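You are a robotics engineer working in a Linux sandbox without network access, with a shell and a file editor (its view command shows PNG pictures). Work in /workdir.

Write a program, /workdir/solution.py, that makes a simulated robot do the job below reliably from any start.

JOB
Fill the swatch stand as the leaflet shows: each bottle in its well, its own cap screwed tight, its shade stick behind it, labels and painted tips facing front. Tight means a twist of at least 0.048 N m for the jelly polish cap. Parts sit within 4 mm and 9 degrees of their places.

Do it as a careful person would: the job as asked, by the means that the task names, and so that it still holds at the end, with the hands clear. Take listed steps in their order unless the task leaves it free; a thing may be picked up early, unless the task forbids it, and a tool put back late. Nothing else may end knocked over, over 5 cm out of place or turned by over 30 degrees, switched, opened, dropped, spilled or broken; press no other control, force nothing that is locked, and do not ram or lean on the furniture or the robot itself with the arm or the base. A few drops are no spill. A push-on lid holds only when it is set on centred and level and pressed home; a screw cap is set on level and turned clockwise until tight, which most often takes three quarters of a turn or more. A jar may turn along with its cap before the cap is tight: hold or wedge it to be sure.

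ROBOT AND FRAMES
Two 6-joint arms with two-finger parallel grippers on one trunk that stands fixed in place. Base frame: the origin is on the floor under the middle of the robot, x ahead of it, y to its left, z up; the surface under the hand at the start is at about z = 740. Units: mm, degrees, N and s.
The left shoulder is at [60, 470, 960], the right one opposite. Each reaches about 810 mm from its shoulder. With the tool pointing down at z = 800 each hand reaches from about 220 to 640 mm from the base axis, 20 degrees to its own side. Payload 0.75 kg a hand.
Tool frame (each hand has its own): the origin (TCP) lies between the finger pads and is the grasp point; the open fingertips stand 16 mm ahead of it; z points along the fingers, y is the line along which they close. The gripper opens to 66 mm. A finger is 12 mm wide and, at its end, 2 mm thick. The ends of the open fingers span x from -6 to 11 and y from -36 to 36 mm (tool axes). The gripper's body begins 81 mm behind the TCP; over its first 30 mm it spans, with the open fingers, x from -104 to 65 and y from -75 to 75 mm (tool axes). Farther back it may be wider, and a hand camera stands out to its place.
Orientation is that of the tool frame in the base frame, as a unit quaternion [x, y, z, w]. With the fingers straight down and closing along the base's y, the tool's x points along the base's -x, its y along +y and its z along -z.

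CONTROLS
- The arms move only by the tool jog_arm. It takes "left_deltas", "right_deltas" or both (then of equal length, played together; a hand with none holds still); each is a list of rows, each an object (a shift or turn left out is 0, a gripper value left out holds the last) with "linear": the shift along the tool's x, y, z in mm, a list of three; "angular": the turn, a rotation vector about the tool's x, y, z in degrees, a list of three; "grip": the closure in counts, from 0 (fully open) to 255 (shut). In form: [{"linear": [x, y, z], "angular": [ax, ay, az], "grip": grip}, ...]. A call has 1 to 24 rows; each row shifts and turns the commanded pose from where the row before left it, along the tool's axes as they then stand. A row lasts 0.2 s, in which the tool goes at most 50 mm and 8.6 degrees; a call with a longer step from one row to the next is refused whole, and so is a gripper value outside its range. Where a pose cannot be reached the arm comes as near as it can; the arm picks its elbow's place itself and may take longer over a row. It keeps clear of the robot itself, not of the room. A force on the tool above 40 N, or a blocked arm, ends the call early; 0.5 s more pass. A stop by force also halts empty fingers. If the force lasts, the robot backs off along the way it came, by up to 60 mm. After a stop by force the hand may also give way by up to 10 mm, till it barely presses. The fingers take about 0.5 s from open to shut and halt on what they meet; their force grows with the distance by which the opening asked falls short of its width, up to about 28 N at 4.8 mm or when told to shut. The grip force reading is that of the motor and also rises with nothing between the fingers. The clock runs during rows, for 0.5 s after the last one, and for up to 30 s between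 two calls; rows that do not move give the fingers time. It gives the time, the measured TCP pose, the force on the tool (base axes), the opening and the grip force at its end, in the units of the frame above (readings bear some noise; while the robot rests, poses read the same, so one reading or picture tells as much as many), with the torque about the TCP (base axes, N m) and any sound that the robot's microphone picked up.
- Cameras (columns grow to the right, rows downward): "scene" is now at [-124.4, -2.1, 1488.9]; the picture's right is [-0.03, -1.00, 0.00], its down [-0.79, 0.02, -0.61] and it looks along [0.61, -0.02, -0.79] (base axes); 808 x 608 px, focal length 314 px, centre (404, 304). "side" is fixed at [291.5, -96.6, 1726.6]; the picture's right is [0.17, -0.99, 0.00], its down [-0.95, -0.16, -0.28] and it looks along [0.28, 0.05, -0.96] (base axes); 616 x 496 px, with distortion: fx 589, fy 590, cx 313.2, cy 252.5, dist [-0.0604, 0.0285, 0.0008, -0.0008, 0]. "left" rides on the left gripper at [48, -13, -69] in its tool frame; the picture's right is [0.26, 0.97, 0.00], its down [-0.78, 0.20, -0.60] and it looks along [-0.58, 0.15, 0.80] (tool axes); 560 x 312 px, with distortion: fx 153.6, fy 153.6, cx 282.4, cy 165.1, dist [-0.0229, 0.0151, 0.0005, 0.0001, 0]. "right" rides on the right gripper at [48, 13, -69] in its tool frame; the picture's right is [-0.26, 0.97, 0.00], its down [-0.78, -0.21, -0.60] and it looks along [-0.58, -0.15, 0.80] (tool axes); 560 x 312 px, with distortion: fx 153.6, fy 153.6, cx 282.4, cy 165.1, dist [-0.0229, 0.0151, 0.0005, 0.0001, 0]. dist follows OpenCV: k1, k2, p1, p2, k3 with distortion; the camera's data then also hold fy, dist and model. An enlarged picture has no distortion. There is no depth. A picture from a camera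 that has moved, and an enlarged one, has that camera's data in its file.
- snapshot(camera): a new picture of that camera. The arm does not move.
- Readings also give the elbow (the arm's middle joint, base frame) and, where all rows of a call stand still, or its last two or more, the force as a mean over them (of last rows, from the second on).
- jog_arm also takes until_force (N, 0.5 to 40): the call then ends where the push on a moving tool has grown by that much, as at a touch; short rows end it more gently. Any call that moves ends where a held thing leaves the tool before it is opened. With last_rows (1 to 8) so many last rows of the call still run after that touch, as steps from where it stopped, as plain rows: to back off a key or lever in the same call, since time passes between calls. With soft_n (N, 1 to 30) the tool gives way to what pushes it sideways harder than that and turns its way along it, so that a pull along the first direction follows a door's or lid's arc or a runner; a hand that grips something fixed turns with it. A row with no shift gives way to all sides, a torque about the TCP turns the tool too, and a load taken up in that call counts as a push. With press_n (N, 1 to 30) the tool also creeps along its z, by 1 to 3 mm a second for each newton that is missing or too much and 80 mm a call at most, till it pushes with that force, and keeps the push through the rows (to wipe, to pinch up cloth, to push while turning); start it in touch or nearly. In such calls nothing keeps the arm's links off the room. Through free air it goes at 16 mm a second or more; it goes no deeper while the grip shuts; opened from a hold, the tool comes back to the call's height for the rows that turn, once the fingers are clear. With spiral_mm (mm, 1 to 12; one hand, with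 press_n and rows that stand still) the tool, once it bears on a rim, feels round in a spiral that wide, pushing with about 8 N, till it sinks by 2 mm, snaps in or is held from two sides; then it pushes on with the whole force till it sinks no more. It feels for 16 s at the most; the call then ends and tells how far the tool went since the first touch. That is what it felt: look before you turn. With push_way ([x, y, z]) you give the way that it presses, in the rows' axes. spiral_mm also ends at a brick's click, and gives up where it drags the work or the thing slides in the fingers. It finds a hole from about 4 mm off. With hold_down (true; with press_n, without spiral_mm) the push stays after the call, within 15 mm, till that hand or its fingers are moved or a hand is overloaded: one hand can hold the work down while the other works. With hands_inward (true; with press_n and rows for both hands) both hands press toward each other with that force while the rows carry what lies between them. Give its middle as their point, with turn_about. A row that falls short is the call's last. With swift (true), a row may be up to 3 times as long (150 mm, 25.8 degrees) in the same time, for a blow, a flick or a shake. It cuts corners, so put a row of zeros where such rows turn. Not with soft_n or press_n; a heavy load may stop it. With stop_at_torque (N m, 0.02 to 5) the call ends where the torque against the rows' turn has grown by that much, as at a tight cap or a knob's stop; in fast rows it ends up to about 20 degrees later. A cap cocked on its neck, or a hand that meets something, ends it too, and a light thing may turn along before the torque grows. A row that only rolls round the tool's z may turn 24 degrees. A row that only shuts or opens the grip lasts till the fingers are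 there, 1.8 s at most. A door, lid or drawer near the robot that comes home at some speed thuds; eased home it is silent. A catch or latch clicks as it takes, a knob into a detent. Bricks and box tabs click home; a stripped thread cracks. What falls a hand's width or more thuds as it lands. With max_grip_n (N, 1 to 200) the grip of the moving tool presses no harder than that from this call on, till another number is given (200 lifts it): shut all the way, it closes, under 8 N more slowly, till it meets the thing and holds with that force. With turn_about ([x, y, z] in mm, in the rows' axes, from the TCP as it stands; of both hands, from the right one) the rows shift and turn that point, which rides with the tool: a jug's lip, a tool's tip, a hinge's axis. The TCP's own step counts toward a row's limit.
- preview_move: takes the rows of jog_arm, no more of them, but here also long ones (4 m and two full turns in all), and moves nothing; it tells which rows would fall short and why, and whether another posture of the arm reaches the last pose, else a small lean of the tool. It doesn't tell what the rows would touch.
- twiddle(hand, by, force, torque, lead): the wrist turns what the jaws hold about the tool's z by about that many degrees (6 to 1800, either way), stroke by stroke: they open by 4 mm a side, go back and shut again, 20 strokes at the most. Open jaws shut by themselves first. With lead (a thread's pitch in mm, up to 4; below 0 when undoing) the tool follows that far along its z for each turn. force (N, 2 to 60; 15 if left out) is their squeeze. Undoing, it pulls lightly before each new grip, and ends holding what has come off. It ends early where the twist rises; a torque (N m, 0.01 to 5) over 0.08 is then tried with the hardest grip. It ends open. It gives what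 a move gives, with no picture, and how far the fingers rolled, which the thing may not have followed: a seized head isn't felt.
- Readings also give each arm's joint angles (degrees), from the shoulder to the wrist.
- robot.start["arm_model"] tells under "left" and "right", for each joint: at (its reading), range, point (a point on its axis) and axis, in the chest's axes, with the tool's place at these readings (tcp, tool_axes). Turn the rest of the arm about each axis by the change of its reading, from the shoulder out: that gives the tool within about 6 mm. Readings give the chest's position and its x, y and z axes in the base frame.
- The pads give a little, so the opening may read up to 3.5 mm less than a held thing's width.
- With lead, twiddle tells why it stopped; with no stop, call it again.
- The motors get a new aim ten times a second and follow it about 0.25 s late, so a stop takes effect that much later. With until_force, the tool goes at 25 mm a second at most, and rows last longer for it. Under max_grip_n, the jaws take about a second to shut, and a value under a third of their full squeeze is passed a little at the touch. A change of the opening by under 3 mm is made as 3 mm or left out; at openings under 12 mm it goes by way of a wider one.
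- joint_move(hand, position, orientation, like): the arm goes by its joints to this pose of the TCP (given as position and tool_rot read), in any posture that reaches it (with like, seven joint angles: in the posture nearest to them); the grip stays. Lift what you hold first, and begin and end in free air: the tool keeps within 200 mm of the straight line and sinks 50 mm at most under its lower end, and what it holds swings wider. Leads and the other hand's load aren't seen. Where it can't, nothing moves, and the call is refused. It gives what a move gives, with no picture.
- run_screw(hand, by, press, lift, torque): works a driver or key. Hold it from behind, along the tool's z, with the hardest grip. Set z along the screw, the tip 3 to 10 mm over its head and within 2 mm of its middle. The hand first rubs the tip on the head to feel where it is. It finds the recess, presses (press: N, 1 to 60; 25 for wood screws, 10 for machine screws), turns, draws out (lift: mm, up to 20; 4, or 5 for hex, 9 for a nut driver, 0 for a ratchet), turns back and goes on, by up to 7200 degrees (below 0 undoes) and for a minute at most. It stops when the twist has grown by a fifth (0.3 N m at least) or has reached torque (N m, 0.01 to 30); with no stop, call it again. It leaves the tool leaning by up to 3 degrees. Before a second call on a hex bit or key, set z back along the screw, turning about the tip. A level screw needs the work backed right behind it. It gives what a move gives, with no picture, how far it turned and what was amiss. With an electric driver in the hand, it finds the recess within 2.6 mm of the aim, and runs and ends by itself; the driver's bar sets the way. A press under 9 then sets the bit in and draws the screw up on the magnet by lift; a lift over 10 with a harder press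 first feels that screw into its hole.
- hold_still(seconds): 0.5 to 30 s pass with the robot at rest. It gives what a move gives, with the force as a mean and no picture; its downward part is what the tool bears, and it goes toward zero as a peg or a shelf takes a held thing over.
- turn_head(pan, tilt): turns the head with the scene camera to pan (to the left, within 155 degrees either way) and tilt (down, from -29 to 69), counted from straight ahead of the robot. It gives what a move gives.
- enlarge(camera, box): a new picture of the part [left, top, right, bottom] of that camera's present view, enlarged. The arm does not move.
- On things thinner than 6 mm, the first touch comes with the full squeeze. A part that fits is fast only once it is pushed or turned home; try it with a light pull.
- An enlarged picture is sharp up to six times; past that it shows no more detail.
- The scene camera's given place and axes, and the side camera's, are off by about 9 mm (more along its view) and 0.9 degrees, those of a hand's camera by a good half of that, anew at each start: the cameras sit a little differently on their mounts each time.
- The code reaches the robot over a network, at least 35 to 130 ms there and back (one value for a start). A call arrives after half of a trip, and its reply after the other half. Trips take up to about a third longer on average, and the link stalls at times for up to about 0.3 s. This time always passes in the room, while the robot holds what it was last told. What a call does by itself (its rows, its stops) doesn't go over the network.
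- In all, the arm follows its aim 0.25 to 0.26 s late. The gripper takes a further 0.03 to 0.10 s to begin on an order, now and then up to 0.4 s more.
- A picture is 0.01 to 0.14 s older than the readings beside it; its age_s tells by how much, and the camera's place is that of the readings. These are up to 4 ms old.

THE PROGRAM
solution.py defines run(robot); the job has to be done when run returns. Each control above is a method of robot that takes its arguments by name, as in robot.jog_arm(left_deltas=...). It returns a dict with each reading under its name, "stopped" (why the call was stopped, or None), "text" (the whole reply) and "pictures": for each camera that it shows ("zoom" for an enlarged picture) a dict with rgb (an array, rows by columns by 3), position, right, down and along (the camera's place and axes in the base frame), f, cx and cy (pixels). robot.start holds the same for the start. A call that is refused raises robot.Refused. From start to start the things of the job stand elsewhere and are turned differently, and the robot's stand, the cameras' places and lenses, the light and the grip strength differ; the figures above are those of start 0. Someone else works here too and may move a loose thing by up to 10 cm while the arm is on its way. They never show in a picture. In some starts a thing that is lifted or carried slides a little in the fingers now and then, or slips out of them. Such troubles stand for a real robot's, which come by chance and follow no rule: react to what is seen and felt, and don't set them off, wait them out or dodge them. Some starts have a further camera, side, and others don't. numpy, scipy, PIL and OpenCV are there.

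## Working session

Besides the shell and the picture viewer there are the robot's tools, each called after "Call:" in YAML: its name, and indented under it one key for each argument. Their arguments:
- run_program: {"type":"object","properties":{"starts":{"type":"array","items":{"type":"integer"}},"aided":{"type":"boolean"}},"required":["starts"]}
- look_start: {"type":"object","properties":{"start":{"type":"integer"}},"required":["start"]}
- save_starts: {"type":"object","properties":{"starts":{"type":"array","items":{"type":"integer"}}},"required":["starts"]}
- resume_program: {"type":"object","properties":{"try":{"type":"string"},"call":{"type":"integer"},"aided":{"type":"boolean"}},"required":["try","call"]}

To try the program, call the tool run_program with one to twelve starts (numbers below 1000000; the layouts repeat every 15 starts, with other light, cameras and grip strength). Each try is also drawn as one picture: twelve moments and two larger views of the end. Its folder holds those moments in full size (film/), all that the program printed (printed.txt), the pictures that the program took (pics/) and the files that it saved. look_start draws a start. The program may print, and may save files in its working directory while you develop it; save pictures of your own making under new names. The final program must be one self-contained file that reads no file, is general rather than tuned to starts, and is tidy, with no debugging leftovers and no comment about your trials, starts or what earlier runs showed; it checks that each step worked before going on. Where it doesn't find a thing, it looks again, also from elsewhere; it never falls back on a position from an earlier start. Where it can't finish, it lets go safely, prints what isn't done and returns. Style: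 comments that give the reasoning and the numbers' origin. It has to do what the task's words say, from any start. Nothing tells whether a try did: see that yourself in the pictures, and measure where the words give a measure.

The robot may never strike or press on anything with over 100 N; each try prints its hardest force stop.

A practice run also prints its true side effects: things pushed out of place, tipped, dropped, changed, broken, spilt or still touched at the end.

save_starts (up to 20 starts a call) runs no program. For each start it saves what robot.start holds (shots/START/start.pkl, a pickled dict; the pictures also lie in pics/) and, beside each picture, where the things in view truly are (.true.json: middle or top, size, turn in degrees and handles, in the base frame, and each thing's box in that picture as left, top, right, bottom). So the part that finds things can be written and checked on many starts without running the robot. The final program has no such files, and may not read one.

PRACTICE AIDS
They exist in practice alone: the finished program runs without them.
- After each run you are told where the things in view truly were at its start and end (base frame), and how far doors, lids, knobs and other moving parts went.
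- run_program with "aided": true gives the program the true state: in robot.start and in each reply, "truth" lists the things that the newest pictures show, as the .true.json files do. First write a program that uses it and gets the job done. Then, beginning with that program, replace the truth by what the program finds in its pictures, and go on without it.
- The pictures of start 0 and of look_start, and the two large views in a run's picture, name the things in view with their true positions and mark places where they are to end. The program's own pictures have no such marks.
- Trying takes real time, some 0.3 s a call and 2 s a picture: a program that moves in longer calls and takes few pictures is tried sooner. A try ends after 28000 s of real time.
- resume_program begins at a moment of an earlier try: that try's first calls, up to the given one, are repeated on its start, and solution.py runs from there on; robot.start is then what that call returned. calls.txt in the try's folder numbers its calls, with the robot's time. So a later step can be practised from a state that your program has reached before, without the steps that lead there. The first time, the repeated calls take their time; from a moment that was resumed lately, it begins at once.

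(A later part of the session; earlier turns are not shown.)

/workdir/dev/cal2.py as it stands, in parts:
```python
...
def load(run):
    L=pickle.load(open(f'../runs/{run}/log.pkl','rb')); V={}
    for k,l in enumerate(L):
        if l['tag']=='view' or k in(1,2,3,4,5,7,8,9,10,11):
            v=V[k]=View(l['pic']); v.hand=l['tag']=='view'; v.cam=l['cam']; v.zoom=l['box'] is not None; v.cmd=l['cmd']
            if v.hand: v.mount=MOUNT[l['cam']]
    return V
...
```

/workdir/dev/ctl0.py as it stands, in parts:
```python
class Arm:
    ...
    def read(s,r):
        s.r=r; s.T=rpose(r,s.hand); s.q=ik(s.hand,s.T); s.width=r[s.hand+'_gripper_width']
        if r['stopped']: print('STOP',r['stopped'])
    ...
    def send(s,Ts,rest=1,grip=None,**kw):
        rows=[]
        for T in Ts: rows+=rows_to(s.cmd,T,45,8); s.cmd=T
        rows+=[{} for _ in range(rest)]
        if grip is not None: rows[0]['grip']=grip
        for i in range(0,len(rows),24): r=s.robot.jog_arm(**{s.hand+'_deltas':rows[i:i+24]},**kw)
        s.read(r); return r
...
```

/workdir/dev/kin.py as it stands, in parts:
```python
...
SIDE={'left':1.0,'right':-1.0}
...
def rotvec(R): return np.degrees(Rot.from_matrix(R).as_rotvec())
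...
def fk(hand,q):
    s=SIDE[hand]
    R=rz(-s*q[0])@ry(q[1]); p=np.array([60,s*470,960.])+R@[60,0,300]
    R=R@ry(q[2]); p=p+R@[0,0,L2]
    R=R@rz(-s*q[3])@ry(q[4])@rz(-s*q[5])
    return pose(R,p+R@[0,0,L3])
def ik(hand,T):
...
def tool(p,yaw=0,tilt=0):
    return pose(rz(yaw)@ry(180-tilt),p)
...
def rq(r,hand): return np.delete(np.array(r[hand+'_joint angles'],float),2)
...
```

View /workdir/pics/a.png

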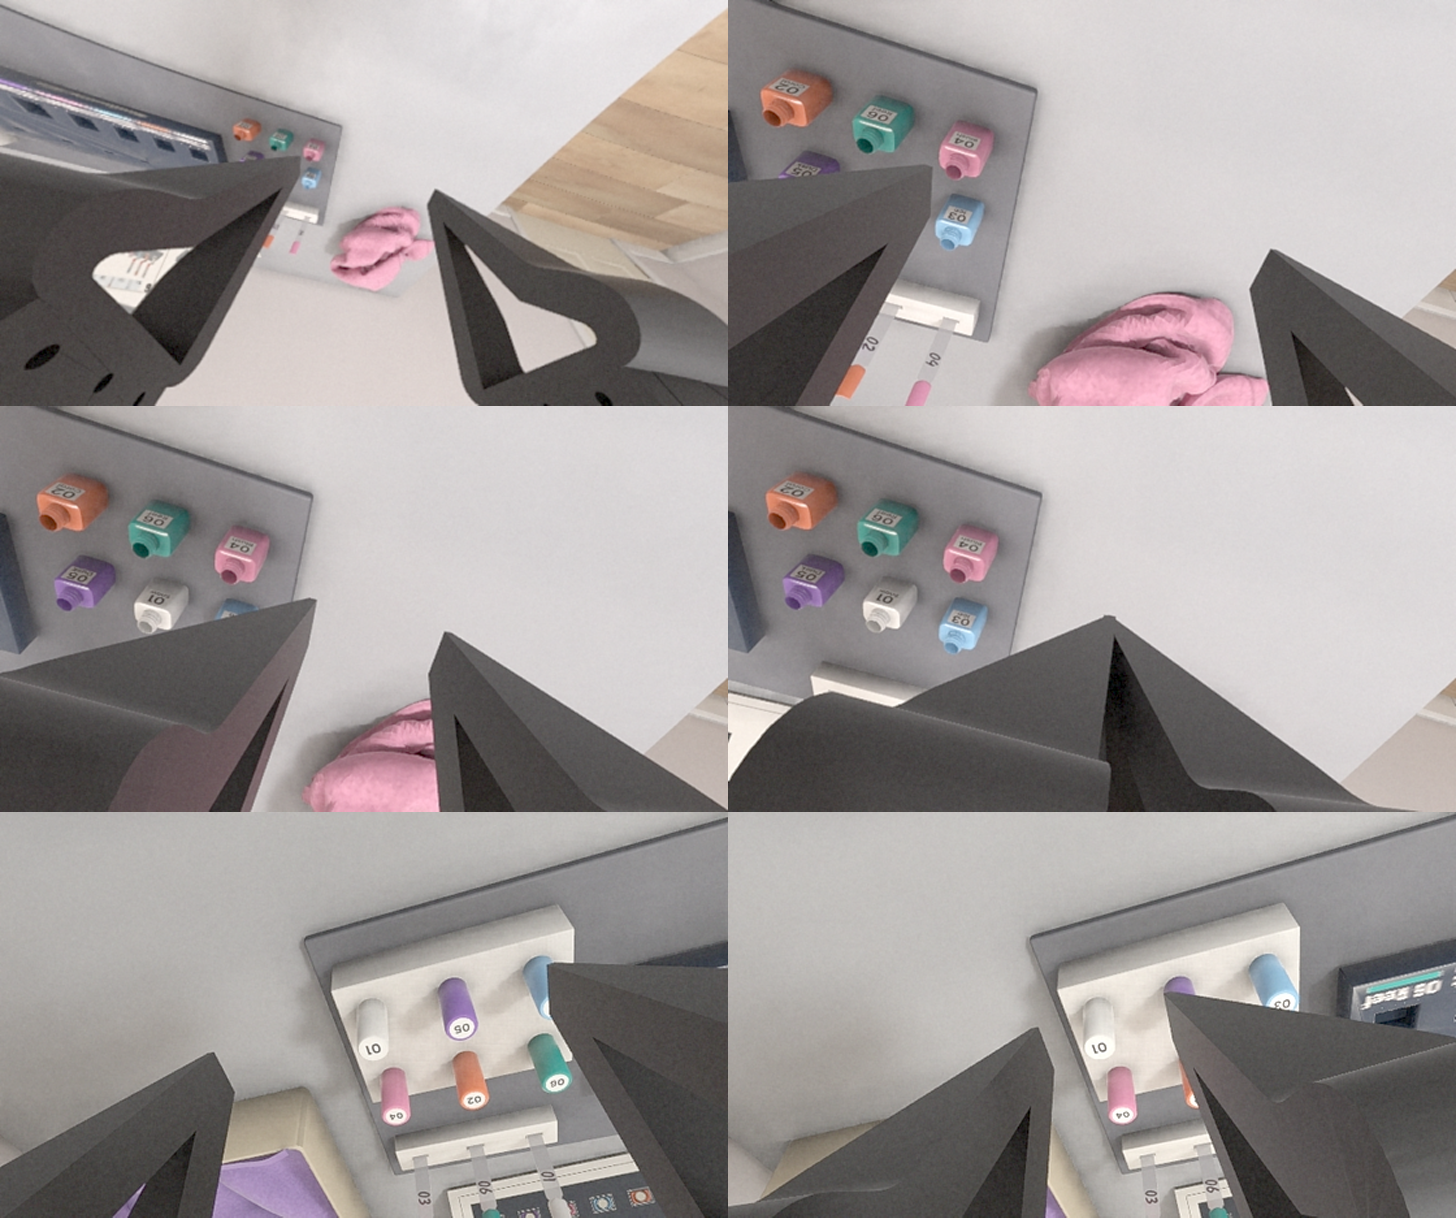

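View /workdir/pics/b.png

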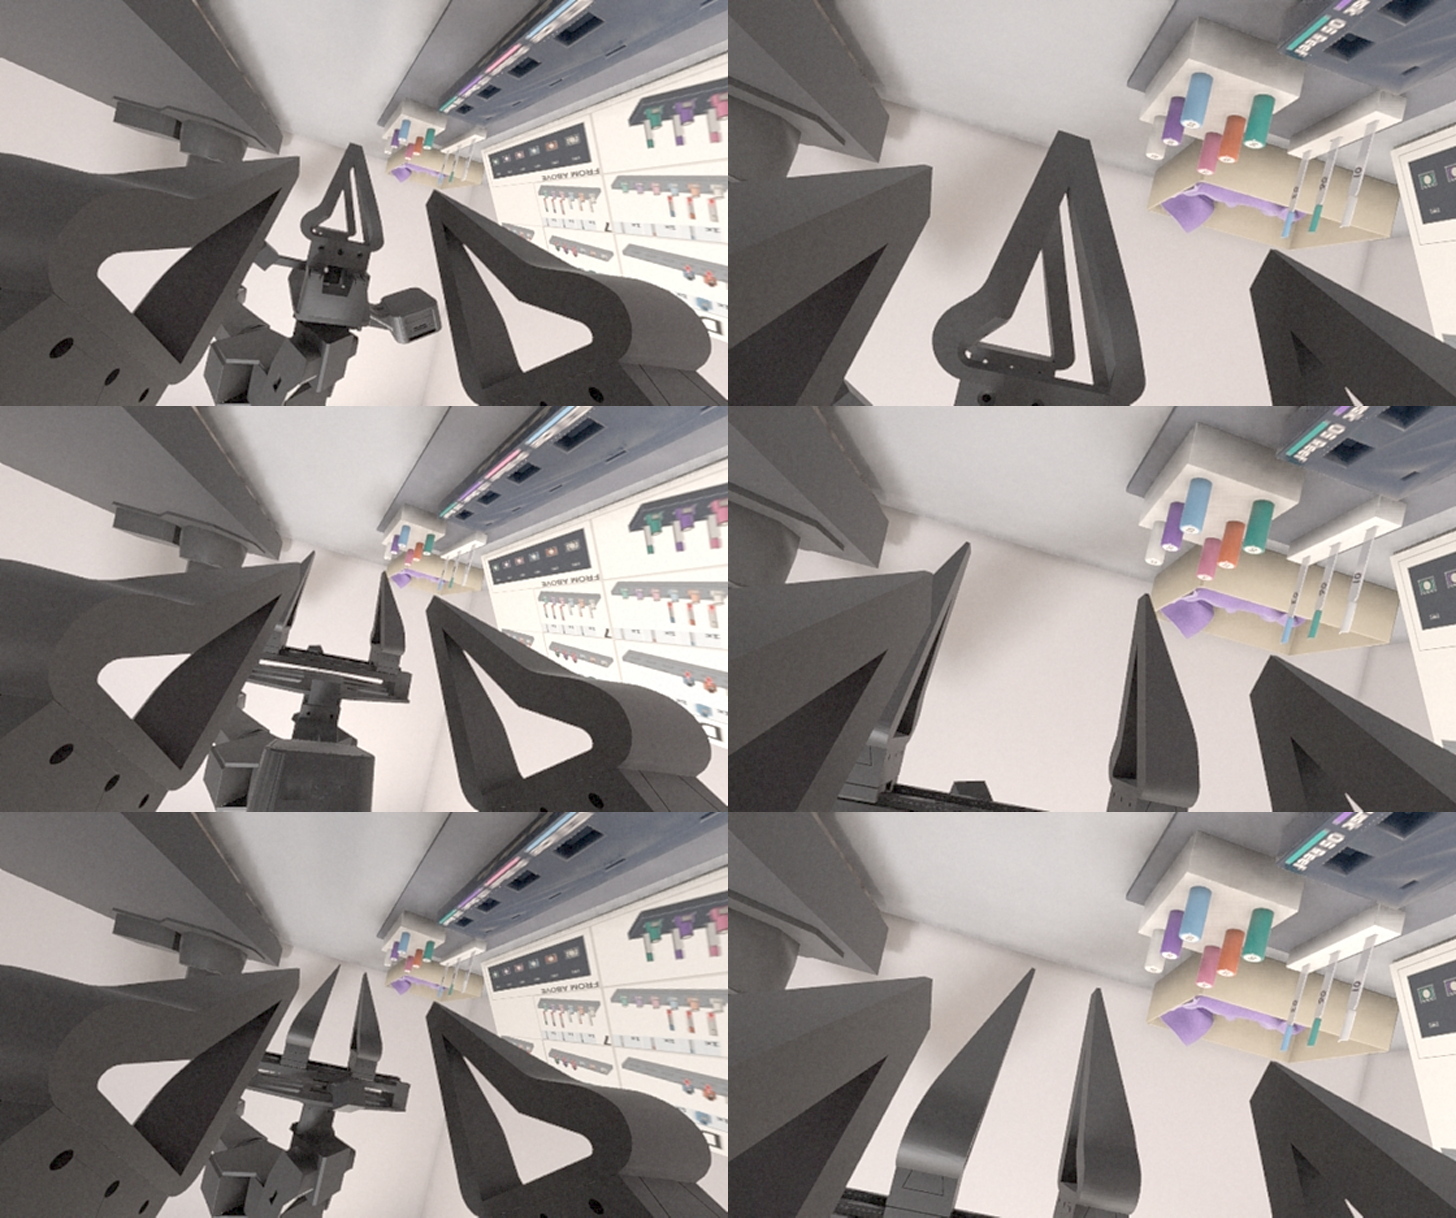

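```bash
cd /workdir/dev; python -c "
from kin import *
np.set_printoptions(precision=1,suppress=True,linewidth=200)
L=pickle.load(open('../runs/007_start2/log.pkl','rb'))
P=tool([520,67,900],0,42); q0=ik('left',P); print(q0)
for tag,t,qc,q,qr,T,F in L[84:98]+L[138:]:
    j=int(tag[1]) if tag[0]=='j' else 1
    print(tag,'%.1f %.2f'%(t,(qc-q0)[j]),(qr-q0),T[:3,3]-P[:3,3])
"; head -c 1500 ../runs/007_start2/calls.txt
```

```text
[ 51.   39.6  70.8 -43.4  49.2  74.3]
j1 72.8 -1.85 [-0.   0.1 -0.4  0.5  0.3 -0.4] [ 0.1 -0.4  1.2]
j1 73.6 -1.70 [-0.   0.  -0.4  0.4  0.3 -0.3] [ 0.  -0.4  1.6]
j1 74.4 -1.55 [-0.   0.  -0.4  0.3  0.2  0. ] [ 0.3 -0.6  2.1]
j1 75.5 -1.40 [-0.   0.  -0.4  0.3  0.2 -0.4] [ 0.3 -0.6  1.9]
j1 76.3 -1.25 [-0.   0.  -0.3  0.2  0.1  0. ] [ 0.3 -0.6  1.9]
j1 77.2 -1.10 [-0.   0.  -0.2  0.1  0.   0.2] [ 0.4 -0.6  1.7]
j1 78.0 -0.95 [-0.   0.  -0.2  0.4  0.5 -0.4] [-0.4  0.6  1.1]
j1 78.8 -0.80 [-0.   0.  -0.3  0.4  0.5 -0.4] [-0.4  0.5  1.4]
j1 79.6 -0.65 [-0.  -0.1 -0.3  0.4  0.5 -0.3] [-0.3  0.5  1.7]
j1 80.5 -0.50 [-0.  -0.1 -0.3  0.2  0.3  0. ] [0.1 0.2 2.1]
j1 81.4 -0.35 [-0.  -0.1 -0.3  0.3  0.3 -0.3] [0.  0.1 2.1]
j1 82.2 -0.20 [-0.  -0.1 -0.3  0.2  0.1 -0.2] [ 0.1 -0.7  2.1]
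j1 83.0 -0.05 [-0.   0.  -0.3  0.1  0.   0. ] [ 0.4 -1.2  2.3]
j2 83.9 -0.00 [-0.   0.  -0.4  0.5  0.4 -0.5] [-0.3 -0.4  1.7]
j4 118.1 0.00 [-0.   0.3 -0.6  0.3  0.3 -0.3] [ 0.4 -0.9  0. ]
j4 119.0 0.15 [-0.   0.3 -0.5  0.3  0.3 -0.3] [ 0.3 -0.8 -0.2]
j4 119.8 0.30 [-0.   0.3 -0.5  0.3  0.2 -0.3] [ 0.3 -0.8 -0.4]
j4 120.8 0.45 [-0.   0.3 -0.4  0.5  0.5 -0.6] [-0.6  0.4 -1.5]
j4 121.7 0.60 [-0.   0.3 -0.4  0.3  0.6 -0.2] [-0.3  0.8 -1.3]
j4 122.5 0.75 [-0.   0.3 -0.4  0.3  0.6 -0.2] [-0.4  0.9 -1.4]
j4 123.3 0.90 [-0.   0.3 -0.3  0.2  0.6 -0.1] [-0.3  1.2 -1.5]
j4 124.2 1.00 [-0.   0.3 -0.3  0.2  0.6 -0.1] [-0.3  1.3 -1.6]
j4 125.0 0.85 [-0.   0.3 -0.3  0.1  0.7 -0.1] [-0.4  1.4 -1.8]
j4 125.8 0.70 [-0.   0.3 -0.3  0.1  0.7 -0.1] [-0.4  1.5 -1.9]
j4 126.6 0.55 [-0.   0.3 -0.3  0.1  0.8 -0.1] [-0.3  1.9 -2.1]
j4 127.5 0.40 [-0.   0.3 -0.3  0.2  0.7 -0.3] [-0.2  1.7 -2. ]
j4 128.5 0.25 [-0.   0.3 -0.3  0.2  0.7 -0.4] [-0.2  1.6 -2. ]
j4 129.3 0.10 [-0.   0.3 -0.4  0.2  0.7 -0.2] [-0.2  1.5 -1.9]
j4 130.1 -0.05 [-0.   0.3 -0.4  0.2  0.4 -0.2] [-0.1  0.6 -1.8]
j4 131.0 -0.20 [-0.   0.3 -0.4  0.2  0.4 -0.2] [-0.1  0.5 -1.8]
j4 131.8 -0.35 [-0.   0.4 -0.4  0.3  0.4 -0.3] [-0.1  0.3 -1.8]
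j4 132.6 -0.50 [-0.   0.4 -0.4  0.3 -0.1 -0.3] [ 0.1 -1.3 -1.5]
j4 133.4 -0.65 [-0.   0.4 -0.4  0.3 -0.1 -0.3] [ 0.1 -1.4 -1.5]
j4 134.2 -0.80 [-0.   0.4 -0.4  0.4 -0.4 -0.4] [ 0.  -2.6 -1.3]
j4 135.1 -0.95 [-0.   0.4 -0.4  0.4 -0.5 -0.4] [ 0.1 -2.9 -1.3]
j4 135.9 -1.00 [-0.   0.4 -0.4  0.4 -0.5 -0.4] [ 0.1 -2.9 -1.4]
j4 136.7 -0.85 [-0.   0.4 -0.4  0.4 -0.5 -0.4] [ 0.  -2.9 -1.5]
j4 137.6 -0.70 [-0.   0.4 -0.4  0.4 -0.5 -0.4] [ 0.  -2.9 -1.6]
j4 138.4 -0.55 [-0.   0.4 -0.4  0.3 -0.5 -0.4] [ 0.  -2.9 -1.6]
j4 139.2 -0.40 [-0.   0.4 -0.4  0.3 -0.5 -0.4] [ 0.  -2.8 -1.6]
j4 140.1 -0.25 [-0.   0.4 -0.3  0.3 -0.5 -0.4] [ 0.  -2.7 -1.8]
j4 140.9 -0.10 [-0.   0.4 -0.3  0.2  0.2 -0.3] [ 0.  -0.2 -2.2]
hold 142.5 0.00 [-0.   0.4 -0.3  0.2  0.2 -0.3] [ 0.  -0.3 -2.2]
hold 144.1 0.00 [-0.   0.4 -0.3  0.2  0.2 -0.3] [ 0.  -0.3 -2.2]
hold 145.7 0.00 [-0.   0.4 -0.3  0.2  0.1 -0.3] [ 0.  -0.3 -2.2]
hold 147.3 0.00 [-0.   0.4 -0.4  0.2  0.1 -0.3] [ 0.  -0.3 -2.3]
up 149.2 -2.50 [-0.  -0.2 -0.4  0.4  0.3 -0.5] [ 0.2 -0.5  4.4]
hold 150.3 -2.50 [-0.  -0.3 -0.4  0.4  0.3 -0.5] [ 0.4 -0.8  4.8]
hold 151.4 -2.50 [-0.  -0.3 -0.5  0.4  0.3 -0.5] [ 0.4 -0.9  5.6]
hold 152.5 -2.50 [-0.  -0.3 -0.5  0.4  0.3 -0.5] [ 0.5 -1.   6.1]
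hold 153.7 -2.50 [-0.  -0.4 -0.5  0.4  0.3 -0.5] [ 0.3 -1.   6.5]
hold 154.8 -2.50 [-0.  -0.4 -0.5  0.4  0.3 -0.5] [ 0.4 -1.   7. ]
hold 155.9 -2.50 [-0.  -0.5 -0.5  0.4  0.3 -0.5] [ 0.5 -0.9  7.5]
hold 157.0 -2.50 [-0.  -0.5 -0.5  0.4  0.3 -0.5] [ 0.6 -0.9  7.9]
hold 158.1 -2.50 [-0.  -0.5 -0.5  0.4  0.3 -0.5] [ 0.6 -1.1  8.4]
down 159.9 1.50 [-0.   1.1 -0.5  0.3  0.2  0. ] [-0.6 -0.6 -8.6]
hold 161.1 1.50 [-0.   1.1 -0.5  0.3  0.2  0. ] [-0.8 -0.5 -9.1]
hold 162.2 1.50 [-0.   1.1 -0.4  0.3  0.2  0. ] [-0.6  0.  -9.5]
hold 163.3 1.50 [-0.   1.1 -0.4  0.3  0.2  0. ] [-0.7  0.1 -9.9]
hold 164.4 1.50 [-0.   1.2 -0.4  0.3  0.2  0. ] [ -0.9   0.  -10.3]
hold 165.5 1.50 [-0.   1.2 -0.4  0.3  0.2  0. ] [ -1.    0.1 -10.7]
hold 166.7 1.50 [-0.   1.2 -0.3  0.3  0.2  0. ] [ -0.9   0.1 -10.7]
hold 167.8 1.50 [-0.   1.2 -0.3  0.3  0.1  0. ] [ -1.    0.2 -11. ]
hold 168.8 1.50 [-0.   1.2 -0.3  0.3  0.1  0. ] [ -1.    0.4 -11.4]
1 2.6 s jog_arm
2 3.5 s jog_arm
3 4.3 s jog_arm
4 5.1 s jog_arm
5 5.9 s jog_arm
6 6.7 s jog_arm
7 7.5 s jog_arm
8 8.4 s jog_arm
9 9.2 s jog_arm
10 10.0 s jog_arm
11 10.8 s jog_arm
12 11.7 s jog_arm
13 12.5 s jog_arm
14 13.3 s jog_arm
15 14.2 s jog_arm
16 15.0 s jog_arm
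17 15.8 s jog_arm
18 16.6 s jog_arm
19 17.4 s jog_arm
20 18.3 s jog_arm
21 19.1 s jog_arm
22 19.9 s jog_arm
23 20.8 s jog_arm
24 21.8 s jog_arm
25 22.6 s jog_arm
26 23.4 s jog_arm
27 24.2 s jog_arm
28 25.1 s jog_arm
29 25.9 s jog_arm
30 26.7 s jog_arm
31 27.6 s jog_arm
32 28.4 s jog_arm
33 29.2 s jog_arm
34 30.0 s jog_arm
35 30.9 s jog_arm
36 31.7 s jog_arm
37 32.5 s jog_arm
38 33.5 s jog_arm
39 34.4 s jog_arm
40 35.2 s jog_arm
41 36.0 s jog_arm
42 36.8 s jog_arm
43 37.6 s jog_arm
44 38.5 s jog_arm
45 39.3 s jog_arm
46 40.1 s jog_arm
47 41.0 s jog_arm
48 41.8 s jog_arm
49 42.7 s jog_arm
50 43.6 s jog_arm
51 44.4 s jog_arm
52 45.2 s jog_arm
53 46.0 s jog_arm
54 46.9 s jog_arm
55 47.7 s jog_arm
56 48.5 s jog_arm
57 49.4 s jog_arm
58 50.2 s jog_arm
59 51.0 s jog_arm
60 51.9 s jog_arm
61 52.7 s jog_arm
62 53.5 s jog_arm
63 54.3 s jog_arm
64 55.1 s jog_arm
65 56.0 s jog_arm
66 56.8 s jog_arm
67 57.8 s jog_arm
68 58.6 s jog_arm
69 59.4 s jog_arm
70 60.2 s jog_arm
71 61.3 s jog_arm
72 62.1 s jog_arm
73 62.9 s jog_arm
74 63.8 s jog_arm
75 64.6 s jog_arm
76 65.4 s jog_arm
77 66.2 s jog_arm
78 67.0 s jog_arm
79 67.8 s jog_arm
80 68.7 s jog_arm
81 69.5 s jog_arm
82 70.3 s jog_arm
83 71.2 s jog_arm
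84 72.0 s jog_arm
85 72.
```

```bash
cd /workdir/dev; cat > e5.py <<'EOF'
def run(robot):
    log=[]; pics=[]
    A={h:Arm(robot,h) for h in SIDE}
    for h in SIDE:
        a=A[h]; a.read(robot.start); a.cmd=a.T
        a.send([tool([330,SIDE[h]*330,960])],2); a.send([tool([300,SIDE[h]*250,860],0,-15)],3)
        for g in (0,110,190,230):
            a.send([],6,grip=g)
            pics.append(dict(h=h,w=a.width,g=g,pic=robot.enlarge(camera=h,box=[170,90,390,213])['pictures']['zoom'],r={k:v for k,v in a.r.items() if k not in('pictures','truth')}))
        a.send([tool([330,SIDE[h]*330,960])],2,grip=0)
    pickle.dump((pics,{k:v for k,v in robot.start.items() if k!='truth'}),open('fing.pkl','wb'))
    if robot.start['pictures']['scene']['f']!=351.1: return
    a=A['left']
    P=tool([520,67,900],0,42)
    a.send([P],3); q0=ik('left',P)
    def rec(tag): log.append((tag,a.r['clock'],ik('left',a.cmd),a.q,rq(a.r,'left'),a.T,np.array(a.r['left_force']),np.array(a.r['left_wrist_torque'])))
    print(a.r['text'][:1500])
    print(robot.preview_move(left_deltas=[{'linear':[1,0,0]}])['text'])
    rec('start')
    for k in range(5): a.send([],1); rec('zero')
    for st,n in ((.02,15),(.15,20),(-.15,20)):
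        for k in range(n): a.send([fk('left',ik('left',a.cmd)+np.eye(6)[1]*st)],0); rec(f'j1 {st}')
    for k in range(10):
        q=ik('left',a.cmd); s=(-1)**(k//3)
        a.send([fk('left',q+np.eye(6)[1]*s*.04*i) for i in range(1,9)],0); rec('slow')
    for k in range(12):
        q=ik('left',a.cmd); s=(-1)**(k//2)
        a.send([fk('left',q+np.eye(6)[1]*s*1.)],0); rec('big')
    pickle.dump(log,open('log.pkl','wb'))
EOF
cat kin.py ctl0.py e5.py > ../solution.py
```

```text
(no output)
```

Call:
run_program:
  starts: [2,3,8,11]
  aided: true

```text
start 2: the program ran to its end; ended at 114 s after 106 calls; force stops 0; side effects: none; picture: runs/008_start2/film.png
truly, at the start (base frame, mm): jelly polish bottle middle [523.0, 187.0, 768.0], turned -90.0 degrees; shade stick middle [616.0, -243.0, 800.0], turned -90.0 degrees; jelly polish bottle middle [473.0, 142.0, 768.0], turned -90.0 degrees; shade stick middle [616.0, 190.0, 800.0], turned -90.0 degrees; jelly polish bottle middle [523.0, 232.0, 768.0], turned -90.0 degrees; shade stick middle [616.0, -329.0, 800.0], turned -90.0 degrees; jelly polish bottle middle [473.0, 232.0, 768.0], turned -90.0 degrees; shade stick middle [616.0, 233.0, 800.0], turned -90.0 degrees; jelly polish bottle middle [523.0, 142.0, 768.0], turned -90.0 degrees; shade stick middle [616.0, 147.0, 800.0], turned -90.0 degrees; jelly polish bottle middle [473.0, 187.0, 768.0], turned -90.0 degrees; shade stick middle [616.0, -286.0, 800.0], turned -90.0 degrees; jelly polish cap middle [473.0, -328.0, 782.0], turned -90.0 degrees; jelly polish cap middle [523.0, -283.0, 782.0], turned -90.0 degrees; jelly polish cap middle [473.0, -238.0, 782.0], turned -90.0 degrees; jelly polish cap middle [523.0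, -328.0, 782.0], turned -90.0 degrees
truly, at the end (base frame, mm): jelly polish bottle middle [523.0, 187.0, 768.0], turned -90.0 degrees; shade stick middle [616.0, -243.0, 800.0], turned -90.0 degrees; jelly polish bottle middle [473.0, 142.0, 768.0], turned -90.0 degrees; shade stick middle [616.0, 190.0, 800.0], turned -90.0 degrees; jelly polish bottle middle [523.0, 232.0, 768.0], turned -90.0 degrees; shade stick middle [616.0, -329.0, 800.0], turned -90.0 degrees; jelly polish bottle middle [473.0, 232.0, 768.0], turned -90.0 degrees; shade stick middle [616.0, 233.0, 800.0], turned -90.0 degrees; jelly polish bottle middle [523.0, 142.0, 768.0], turned -90.0 degrees; shade stick middle [616.0, 147.0, 800.0], turned -90.0 degrees; jelly polish bottle middle [473.0, 187.0, 768.0], turned -90.0 degrees; shade stick middle [616.0, -286.0, 800.0], turned -90.0 degrees; jelly polish cap middle [473.0, -328.0, 782.0], turned -90.0 degrees; jelly polish cap middle [523.0, -283.0, 782.0], turned -90.0 degrees; jelly polish cap middle [473.0, -238.0, 782.0], turned -90.0 degrees; jelly polish cap middle [523.0, -328.0, 782.0], turned -90.0 degrees
clock: 30.5
left_position: [519.3, 69.2, 901.5]
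left_tool_rot: [-0.003, 0.934, -0.001, 0.357]
left_force: [-3.1, 4.8, 0.4]
left_mean force: [-3.36, 4.38, 0.0]
left_wrist_torque: [-0.07, 0.02, -0.05]
left_gripper_width: 66.1
left_grip_force: 0.0
left_joint angles: [50.9, 39.2, 0.0, 71.2, -43.1, 49.2, 74.3]
left_elbow: [208.9, 287.1, 1155.0]
right_position: [331.1, -327.4, 956.6]
right_tool_rot: [-0.002, 1.0, 0.003, -0.007]
right_force: [2.2, 1.9, -1.7]
right_mean force: [2.25, 1.37, -0.47]
right_wrist_torque: [0.06, -0.06, -0.01]
right_gripper_width: 66.1
right_grip_force: 0.0
right_joint angles: [27.3, -5.8, 0.0, 117.0, 0.7, 69.5, 26.9]
right_elbow: [85.9, -456.9, 1264.9]
left joints allow a turn about the tool's z of: [250.0, -100.0]
chest position: [0.0, 0.1, 960.1]
chest axes: [[1.0, 0.0, 0.0], [0.0, 1.0, 0.0], [0.0, 0.0, 1.0]]
head pan, tilt: [3.8, 52.4]
every row is in reach

start 3: the program ran to its end; ended at 26 s after 22 calls; force stops 0; side effects: none; picture: runs/008_start3/film.png
truly, at the start (base frame, mm): jelly polish bottle middle [573.0, 187.0, 768.0], turned -90.0 degrees; shade stick middle [666.0, -243.0, 800.0], turned -90.0 degrees; jelly polish bottle middle [523.0, 142.0, 768.0], turned -90.0 degrees; shade stick middle [666.0, 190.0, 800.0], turned -90.0 degrees; jelly polish bottle middle [573.0, 232.0, 768.0], turned -90.0 degrees; shade stick middle [666.0, -329.0, 800.0], turned -90.0 degrees; jelly polish bottle middle [523.0, 232.0, 768.0], turned -90.0 degrees; shade stick middle [666.0, 233.0, 800.0], turned -90.0 degrees; jelly polish bottle middle [573.0, 142.0, 768.0], turned -90.0 degrees; shade stick middle [666.0, 147.0, 800.0], turned -90.0 degrees; jelly polish bottle middle [523.0, 187.0, 768.0], turned -90.0 degrees; shade stick middle [666.0,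 -286.0, 800.0], turned -90.0 degrees; jelly polish cap middle [523.0, -328.0, 782.0], turned -90.0 degrees; jelly polish cap middle [573.0, -283.0, 782.0], turned -90.0 degrees; jelly polish cap middle [523.0, -238.0, 782.0], turned -90.0 degrees; jelly polish cap middle [573.0, -328.0, 782.0], turned -90.0 degrees
truly, at the end (base frame, mm): jelly polish bottle middle [573.0, 187.0, 768.0], turned -90.0 degrees; shade stick middle [666.0, -243.0, 800.0], turned -90.0 degrees; jelly polish bottle middle [523.0, 142.0, 768.0], turned -90.0 degrees; shade stick middle [666.0, 190.0, 800.0], turned -90.0 degrees; jelly polish bottle middle [573.0, 232.0, 768.0], turned -90.0 degrees; shade stick middle [666.0, -329.0, 800.0], turned -90.0 degrees; jelly polish bottle middle [523.0, 232.0, 768.0], turned -90.0 degrees; shade stick middle [666.0, 233.0, 800.0], turned -90.0 degrees; jelly polish bottle middle [573.0, 142.0, 768.0], turned -90.0 degrees; shade stick middle [666.0, 147.0, 800.0], turned -90.0 degrees; jelly polish bottle middle [523.0, 187.0, 768.0], turned -90.0 degrees; shade stick middle [666.0, -286.0, 800.0], turned -90.0 degrees; jelly polish cap middle [523.0, -328.0, 782.0], turned -90.0 degrees; jelly polish cap middle [573.0, -283.0, 782.0], turned -90.0 degrees; jelly polish cap middle [523.0, -238.0, 782.0], turned -90.0 degrees; jelly polish cap middle [573.0, -328.0, 782.0], turned -90.0 degrees

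start 8: the program ran to its end; ended at 28 s after 22 calls; force stops 0; side effects: none; picture: runs/008_start8/film.png
truly, at the start (base frame, mm): jelly polish bottle middle [523.0, 187.0, 768.0], turned -90.0 degrees; shade stick middle [616.0, -243.0, 800.0], turned -90.0 degrees; jelly polish bottle middle [482.0, 126.0, 768.0], turned 61.0 degrees; shade stick middle [616.0, 190.0, 800.0], turned -90.0 degrees; jelly polish bottle middle [523.0, 232.0, 768.0], turned -90.0 degrees; shade stick middle [616.0, -329.0, 800.0], turned -90.0 degrees; jelly polish bottle middle [473.0, 232.0, 768.0], turned -90.0 degrees; shade stick middle [616.0, 233.0, 800.0], turned -90.0 degrees; jelly polish bottle middle [523.0, 142.0, 768.0], turned -90.0 degrees; shade stick middle [616.0, 147.0, 800.0], turned -90.0 degrees; jelly polish bottle middle [473.0, 187.0, 768.0], turned -90.0 degrees; shade stick middle [616.0, -286.0, 800.0], turned -90.0 degrees; jelly polish cap middle [473.0, -328.0, 782.0], turned -90.0 degrees; jelly polish cap middle [523.0, -283.0, 782.0], turned -90.0 degrees; jelly polish cap middle [473.0, -238.0, 782.0], turned -90.0 degrees; jelly polish cap middle [542.0, -386.0, 749.0], turned 90.0 degrees
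truly, at the end (base frame, mm): jelly polish bottle middle [523.0, 187.0, 768.0], turned -90.0 degrees; shade stick middle [616.0, -243.0, 800.0], turned -90.0 degrees; jelly polish bottle middle [482.0, 126.0, 768.0], turned 61.0 degrees; shade stick middle [616.0, 190.0, 800.0], turned -90.0 degrees; jelly polish bottle middle [523.0, 232.0, 768.0], turned -90.0 degrees; shade stick middle [616.0, -329.0, 800.0], turned -90.0 degrees; jelly polish bottle middle [473.0, 232.0, 768.0], turned -90.0 degrees; shade stick middle [616.0, 233.0, 800.0], turned -90.0 degrees; jelly polish bottle middle [523.0, 142.0, 768.0], turned -90.0 degrees; shade stick middle [616.0, 147.0, 800.0], turned -90.0 degrees; jelly polish bottle middle [473.0, 187.0, 768.0], turned -90.0 degrees; shade stick middle [616.0, -286.0, 800.0], turned -90.0 degrees; jelly polish cap middle [473.0, -328.0, 782.0], turned -90.0 degrees; jelly polish cap middle [523.0, -283.0, 782.0], turned -90.0 degrees; jelly polish cap middle [473.0, -238.0, 782.0], turned -90.0 degrees; jelly polish cap middle [542.0, -386.0, 749.0], turned 90.0 degrees

start 11: the program ran to its end; ended at 27 s after 22 calls; force stops 0; side effects: none; picture: runs/008_start11/film.png
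truly, at the start (base frame, mm): jelly polish bottle middle [523.0, 137.0, 768.0], turned -90.0 degrees; shade stick middle [616.0, -293.0, 800.0], turned -90.0 degrees; jelly polish bottle middle [473.0, 92.0, 768.0], turned -90.0 degrees; shade stick middle [616.0, 140.0, 800.0], turned -90.0 degrees; jelly polish bottle middle [541.0, 198.0, 768.0], turned 11.0 degrees; shade stick middle [616.0, -379.0, 800.0], turned -90.0 degrees; jelly polish bottle middle [473.0, 182.0, 768.0], turned -90.0 degrees; shade stick middle [616.0, 183.0, 800.0], turned -90.0 degrees; jelly polish bottle middle [523.0, 92.0, 768.0], turned -90.0 degrees; shade stick middle [616.0, 97.0, 800.0], turned -90.0 degrees; jelly polish bottle middle [473.0, 137.0, 768.0], turned -90.0 degrees; shade stick middle [616.0, -336.0, 800.0], turned -90.0 degrees; jelly polish cap middle [473.0, -378.0, 782.0], turned -90.0 degrees; jelly polish cap middle [523.0, -333.0, 782.0], turned -90.0 degrees; jelly polish cap middle [473.0, -288.0, 782.0], turned -90.0 degrees; jelly polish cap middle [523.0, -378.0, 782.0], turned -90.0 degrees
truly, at the end (base frame, mm): jelly polish bottle middle [523.0, 137.0, 768.0], turned -90.0 degrees; shade stick middle [616.0, -293.0, 800.0], turned -90.0 degrees; jelly polish bottle middle [473.0, 92.0, 768.0], turned -90.0 degrees; shade stick middle [616.0, 140.0, 800.0], turned -90.0 degrees; jelly polish bottle middle [541.0, 198.0, 768.0], turned 11.0 degrees; shade stick middle [616.0, -379.0, 800.0], turned -90.0 degrees; jelly polish bottle middle [473.0, 182.0, 768.0], turned -90.0 degrees; shade stick middle [616.0, 183.0, 800.0], turned -90.0 degrees; jelly polish bottle middle [523.0, 92.0, 768.0], turned -90.0 degrees; shade stick middle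 [616.0, 97.0, 800.0], turned -90.0 degrees; jelly polish bottle middle [473.0, 137.0, 768.0], turned -90.0 degrees; shade stick middle [616.0, -336.0, 800.0], turned -90.0 degrees; jelly polish cap middle [473.0, -378.0, 782.0], turned -90.0 degrees; jelly polish cap middle [523.0, -333.0, 782.0], turned -90.0 degrees; jelly polish cap middle [473.0, -288.0, 782.0], turned -90.0 degrees; jelly polish cap middle [523.0, -378.0, 782.0], turned -90.0 degrees
```

```bash
cd /workdir/dev; python -c "
from kin import *
np.set_printoptions(precision=2,suppress=True,linewidth=200)
L=pickle.load(open('../runs/008_start2/log.pkl','rb'))
P=tool([520,67,900],0,42); q0=ik('left',P)
def jac(h,q):
    T=fk(h,q); return np.array([np.r_[(U[:3,3]-T[:3,3])/1000,np.radians(rotvec(U[:3,:3]@T[:3,:3].T))]/np.radians(.01) for U in (fk(h,q+.01*e) for e in np.eye(6))]).T
J=jac('left',q0); print(J*17.45)
for tag,t,qc,q,qr,T,F,M in L:
    print(tag[:8].ljust(8),'%5.2f'%(qc-q0)[1],(qr-q0).round(1),(T[:3,3]-P[:3,3]).round(1),(J.T@np.r_[F,M]).round(2)[[0,1,2,4]])
for s in (2,3,8,11):
    p,st=pickle.load(open(f'../runs/008_start{s}/fing.pkl','rb')); print([x['w'] for x in p])
print({k:v for k,v in p[0]['pic'].items() if k!='rgb'})
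"
```

```text
[[ -7.03  -0.66  -2.78  -1.89  -0.7    0.  ]
 [ -8.03   0.81   3.43  -0.72   3.36   0.  ]
 [  0.   -10.52  -6.37  -1.7   -0.63   0.  ]
 [  0.    13.56  13.56 -10.29  12.48 -11.68]
 [  0.    10.98  10.98  12.71   4.73   0.  ]
 [-17.45  -0.    -0.     6.08  11.24  12.97]]
start     0.00 [-0.1 -0.4  0.4  0.3  0.   0. ] [-0.7  2.2  1.5] [-0.91  0.06  1.25  0.96]
zero      0.00 [-0.1 -0.4  0.3  0.3  0.   0. ] [-0.6  2.   1.7] [-0.3   0.06  1.07  0.74]
zero      0.00 [-0.1 -0.4  0.3  0.3  0.   0. ] [-0.6  1.8  1.8] [0.08 0.5  1.42 0.74]
zero      0.00 [-0.1 -0.4  0.3  0.3  0.   0. ] [-0.6  1.7  1.9] [-0.74  0.59  1.3   0.75]
zero      0.00 [-0.1 -0.3  0.2  0.3  0.1  0. ] [-0.6  1.6  2. ] [-0.11  0.29  1.22  0.75]
zero      0.00 [-0.1 -0.3  0.2  0.3  0.1  0. ] [-0.5  1.5  2.1] [-0.73  0.1   0.92  0.68]
j1 0.02   0.02 [-0.1 -0.2  0.1  0.3  0.1  0. ] [-0.4  1.2  1.2] [-0.58  0.87  1.93  1.08]
j1 0.02   0.04 [-0.1 -0.2 -0.   0.3  0.1  0. ] [-0.4  1.   1.4] [-1.07 -0.02  1.26  0.99]
j1 0.02   0.06 [-0.1 -0.2 -0.   0.3  0.1  0. ] [-0.3  0.8  1.5] [-0.55  0.33  1.39  0.9 ]
j1 0.02   0.08 [-0.1 -0.1 -0.   0.3  0.1  0. ] [-0.2  0.7  1.6] [-0.55  0.35  1.36  0.89]
j1 0.02   0.10 [-0.1 -0.1 -0.1  0.3  0.1  0. ] [-0.2  0.6  1.6] [-0.56  0.29  1.09  0.72]
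j1 0.02   0.12 [-0.  -0.1 -0.1  0.3  0.1  0.1] [-0.1  0.5  1.6] [-0.65 -0.26  0.4   0.45]
j1 0.02   0.14 [-0.  -0.1 -0.1  0.3  0.1  0.1] [-0.2  0.5  1.6] [-0.61 -0.3   0.52  0.57]
j1 0.02   0.16 [-0.  -0.1 -0.1  0.3  0.1  0.1] [-0.2  0.4  1.5] [-0.14 -0.55  0.04  0.25]
j1 0.02   0.18 [-0.  -0.1 -0.1  0.2  0.1  0.1] [-0.2  0.3  1.5] [-0.42 -0.33  0.2   0.31]
j1 0.02   0.20 [-0.  -0.1 -0.2  0.4  0.2 -0.3] [-0.6  0.1  1.1] [-0.11 -0.25  0.46  0.46]
j1 0.02   0.22 [-0.  -0.1 -0.2  0.4  0.2 -0.3] [-0.4  0.   1. ] [-0.31 -0.31  0.56  0.58]
j1 0.02   0.24 [-0.   0.  -0.2  0.4  0.2 -0.3] [-0.4  0.   1. ] [-0.12  0.18  0.63  0.41]
j1 0.02   0.26 [-0.   0.  -0.2  0.4  0.1 -0.3] [-0.4 -0.1  0.9] [-0.11 -0.98 -0.62  0.01]
j1 0.02   0.28 [-0.   0.  -0.2  0.4  0.1 -0.3] [-0.5  0.   0.6] [-0.13 -0.98 -0.79 -0.12]
j1 0.02   0.30 [-0.   0.  -0.1  0.4  0.1 -0.3] [-0.7  0.   0.5] [ 0.11 -0.43 -0.27  0.01]
j1 0.15   0.45 [-0.   0.  -0.1  0.4  0.  -0.2] [-0.7 -0.3  0.4] [ 0.11 -0.72 -0.67 -0.17]
j1 0.15   0.60 [-0.   0.4 -0.1  0.4  0.4 -0.2] [-1.   0.8 -3.8] [-0.85 -0.28  0.91  0.81]
j1 0.15   0.75 [-0.   0.4 -0.2  0.4  0.4 -0.2] [-1.   0.8 -4.4] [ 0.1  -0.25  0.57  0.46]
j1 0.15   0.90 [-0.   0.6 -0.2  0.3  0.4 -0.2] [-1.   1.1 -5.3] [ 0.38 -0.19  0.57  0.46]
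j1 0.15   1.05 [-0.   0.7 -0.2  0.1  0.3  0.2] [-0.6  0.9 -5.7] [-0.21 -0.8  -0.37  0.13]
j1 0.15   1.20 [-0.   0.7 -0.2  0.   0.   0.4] [-0.3  0.3 -5.6] [-0.35 -0.92 -0.9  -0.18]
j1 0.15   1.35 [-0.   0.8 -0.1 -0.1  0.   0.3] [-0.6  0.1 -7.5] [-0.12 -1.   -0.34  0.16]
j1 0.15   1.50 [ 0.1  1.  -0.1 -0.2  0.   0.3] [-0.6  0.5 -9.3] [ 0.19 -0.6  -0.19  0.11]
j1 0.15   1.65 [ 0.1  1.4 -0.2  0.3  0.5 -0.3] [ -2.1   1.8 -14.5] [-0.4  -0.09  1.17  0.86]
j1 0.15   1.80 [ 0.1  1.6 -0.3  0.3  0.5 -0.3] [ -2.1   1.6 -15.9] [-1.16 -0.28  0.88  0.88]
j1 0.15   1.95 [ 0.1  1.6 -0.3  0.3  0.5 -0.3] [ -2.1   1.5 -15.9] [-0.57 -0.09  0.47  0.49]
j1 0.15   2.10 [ 0.1  1.8 -0.3  0.2  0.4  0. ] [ -1.7   1.3 -16.9] [-0.37  0.44  0.8   0.51]
j1 0.15   2.25 [ 0.1  1.8 -0.3  0.2  0.3 -0.1] [ -1.7   0.9 -17.3] [ 0.01 -0.48 -0.07  0.2 ]
j1 0.15   2.40 [ 0.1  1.9 -0.3  0.2  0.2 -0.1] [ -1.8   0.9 -18.4] [ 0.04 -0.94 -0.33  0.19]
j1 0.15   2.55 [ 0.1  2.4 -0.3  0.2  0.4 -0.1] [ -2.4   2.1 -23.5] [-0.96  0.56  1.15  0.68]
j1 0.15   2.70 [ 0.1  2.5 -0.3  0.1  0.4 -0.1] [ -2.7   2.1 -24.7] [-0.13 -0.06  0.79  0.6 ]
j1 0.15   2.85 [ 0.1  2.5 -0.3  0.   0.4  0.2] [ -2.4   2.1 -24.6] [-0.2  -0.75 -0.3   0.16]
j1 0.15   3.00 [ 0.1  2.6 -0.3  0.   0.4  0.1] [ -2.4   1.9 -25. ] [ 0.14 -0.39  0.06  0.25]
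j1 0.15   3.15 [ 0.1  2.7 -0.3 -0.1  0.   0.2] [ -2.    1.  -25.9] [-0.16 -0.53 -0.17  0.11]
j1 0.15   3.30 [ 0.1  3.  -0.3 -0.2  0.2  0.3] [ -2.5   1.9 -28.9] [ 0.11 -0.84 -0.36  0.02]
j1 -0.15  3.15 [ 0.1  3.  -0.3 -0.2  0.2  0.3] [ -2.5   2.  -29.2] [-0.36 -0.66  0.08  0.3 ]
j1 -0.15  3.00 [ 0.1  3.  -0.3 -0.2  0.3  0.2] [ -2.6   2.4 -29.4] [-0.16  0.6   0.72  0.25]
j1 -0.15  2.85 [ 0.1  3.  -0.3 -0.1  0.5  0.1] [ -2.8   2.8 -29.8] [-0.1  -0.43  0.37  0.37]
j1 -0.15  2.70 [ 0.2  3.  -0.3  0.   0.5  0.1] [ -3.    2.5 -30.1] [ 0.01 -0.53 -0.24  0.08]
j1 -0.15  2.55 [ 0.2  3.1 -0.3  0.   0.4  0.3] [ -3.    2.3 -30.1] [ 0.35  0.12 -0.1  -0.13]
j1 -0.15  2.40 [ 0.2  3.1 -0.3  0.   0.4  0.2] [ -3.    2.3 -30.2] [ 0.3   0.39  0.24 -0.05]
j1 -0.15  2.25 [ 0.2  3.1 -0.3  0.2  0.5 -0.1] [ -3.3   2.5 -30.3] [0.22 0.01 0.43 0.2 ]
j1 -0.15  2.10 [ 0.2  3.1 -0.4  0.3  0.6 -0.3] [ -3.5   2.6 -30.3] [0.03 0.28 0.55 0.23]
j1 -0.15  1.95 [ 0.2  3.  -0.4  0.3  0.6  0. ] [ -3.4   2.5 -30.1] [-0.12  0.74  0.49  0.11]
j1 -0.15  1.80 [ 0.2  3.  -0.4  0.3  0.6  0. ] [ -3.4   2.4 -29.8] [-0.44  0.37  0.24  0.11]
j1 -0.15  1.65 [ 0.2  3.  -0.4  0.3  0.6 -0.1] [ -3.5   2.4 -29.5] [ 0.32  0.91  0.35 -0.17]
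j1 -0.15  1.50 [ 0.2  3.  -0.4  0.4  0.5 -0.5] [ -3.7   2.  -29.7] [ 0.99 -0.24 -0.74 -0.53]
j1 -0.15  1.35 [ 0.2  3.  -0.4  0.1  0.2  0. ] [ -3.    1.1 -29. ] [ 0.24  0.39 -0.83 -0.72]
j1 -0.15  1.20 [ 0.2  3.  -0.4  0.1  0.1  0.1] [ -2.9   1.1 -28.9] [ 0.06 -0.28 -1.25 -0.8 ]
j1 -0.15  1.05 [ 0.1  2.9 -0.3  0.1  0.1 -0.1] [ -3.    1.1 -28.8] [ 0.6   1.04 -0.32 -0.76]
j1 -0.15  0.90 [ 0.1  2.9 -0.3  0.3  0.3 -0.5] [ -3.4   1.6 -29. ] [0.13 1.04 0.66 0.01]
j1 -0.15  0.75 [ 0.1  2.8 -0.3  0.3  0.3 -0.5] [ -3.1   1.5 -27.8] [ 0.8   0.87 -0.37 -0.72]
j1 -0.15  0.60 [ 0.1  2.7 -0.3  0.3  0.3 -0.5] [ -3.1   1.5 -27. ] [ 0.31  0.62 -0.39 -0.63]
j1 -0.15  0.45 [ 0.1  2.3 -0.3  0.3  0.1 -0.5] [ -2.5   0.6 -22.6] [ 1.17  0.44 -0.96 -0.95]
j1 -0.15  0.30 [ 0.1  2.3 -0.3  0.4  0.1 -0.5] [ -2.5   0.6 -22.5] [-0.15  0.69 -0.43 -0.52]
slow      0.62 [ 0.1  2.2 -0.1  0.3 -0.1 -0.1] [ -2.6   0.7 -22.5] [ 0.5   0.75 -0.84 -0.9 ]
slow      0.94 [ 0.1  2.1 -0.1  0.4  0.  -0.1] [ -2.9   0.8 -22.1] [ 0.29  0.58  0.04 -0.22]
slow      1.26 [ 0.1  2.1 -0.2  0.3  0.3 -0.1] [ -2.8   1.3 -21.6] [-0.02  0.68  0.31  0.  ]
slow      0.94 [ 0.1  2.1 -0.2  0.3  0.3 -0.2] [ -2.7   1.1 -21.1] [0.03 0.48 0.72 0.29]
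slow      0.62 [ 0.1  2.1 -0.3  0.5  0.4 -0.4] [ -3.1   1.1 -20.5] [0.06 0.93 0.81 0.17]
slow      0.30 [ 0.1  2.  -0.3  0.3  0.2 -0.1] [ -2.3   0.7 -19.7] [ 0.05  0.32 -1.18 -0.94]
slow      0.62 [ 0.1  2.  -0.2  0.1  0.2  0.2] [ -2.1   1.  -19.2] [ 0.23  0.7   0.39 -0.08]
slow      0.94 [ 0.1  1.9 -0.3  0.6  0.3 -0.7] [ -3.2   0.4 -19.4] [0.   0.28 0.5  0.26]
slow      1.26 [ 0.1  1.9 -0.3  0.5  0.1 -0.4] [ -3.   -0.1 -19. ] [ 0.53 -0.42 -0.74 -0.41]
slow      0.94 [ 0.1  1.9 -0.3  0.6  0.1 -0.5] [ -2.9  -0.1 -18.9] [0.43 0.52 0.43 0.01]
big       1.94 [ 0.1  1.9 -0.2  0.4  0.  -0.3] [ -2.8   0.  -18.9] [ 0.   -0.26  0.02  0.06]
big       2.94 [ 0.1  2.5 -0.2  0.2  0.1 -0.1] [ -2.9   1.2 -25. ] [-0.1  -0.35 -0.15  0.04]
big       1.94 [ 0.1  2.6 -0.2  0.2  0.2 -0.1] [ -3.1   1.6 -25.9] [ 0.    0.04 -0.14 -0.08]
big       0.94 [ 0.1  2.6 -0.2  0.3  0.2 -0.1] [ -3.3   1.7 -26.1] [ 0.35  0.8   0.27 -0.21]
big       1.94 [ 0.1  2.5 -0.2  0.5  0.3 -0.1] [ -3.6   1.5 -26. ] [-0.57  0.25  0.27  0.2 ]
big       2.94 [ 0.1  2.6 -0.3  0.6  0.3 -0.3] [ -3.8   1.4 -26.6] [-0.28 -0.25  0.63  0.54]
big       1.94 [ 0.1  2.7 -0.3  0.2  0.3  0.2] [ -3.    1.8 -27.3] [ 0.24 -0.38 -0.67 -0.31]
big       0.94 [ 0.1  2.7 -0.2  0.3  0.2 -0.2] [ -3.2   1.5 -27.4] [ 0.18  0.04 -1.12 -0.8 ]
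big       1.94 [ 0.1  2.7 -0.2  0.3  0.1  0.1] [ -3.2   1.3 -27.3] [ 0.04  0.14 -0.04 -0.09]
big       2.94 [ 0.1  2.7 -0.3  0.5  0.3 -0.1] [ -3.7   1.7 -27.6] [-0.32  0.24  0.95  0.6 ]
big       1.94 [ 0.1  2.7 -0.3  0.3  0.5  0.1] [ -3.    2.3 -27.4] [0.4  0.26 0.17 0.01]
big       0.94 [ 0.1  2.7 -0.3  0.5  0.4 -0.4] [ -3.3   1.9 -27.6] [ 0.05  0.45 -0.12 -0.25]
[66.1, 38.0, 17.1, 6.1, 66.1, 38.0, 17.1, 6.1]
[65.9, 38.1, 17.0, 6.1, 65.9, 38.1, 17.0, 6.1]
[66.0, 38.1, 17.1, 5.9, 66.0, 38.1, 17.1, 5.9]
[66.0, 38.1, 17.1, 5.9, 66.0, 38.1, 17.1, 5.9]
{'position': array([273.2, 243.1, 936.4]), 'right': array([-0.25,  0.97,  0.08]), 'down': array([0.9 , 0.2 , 0.39]), 'along': array([ 0.36,  0.17, -0.92]), 'f': 386.0, 'cx': 286.1, 'cy': 190.6, 'age_s': 0.022}
```

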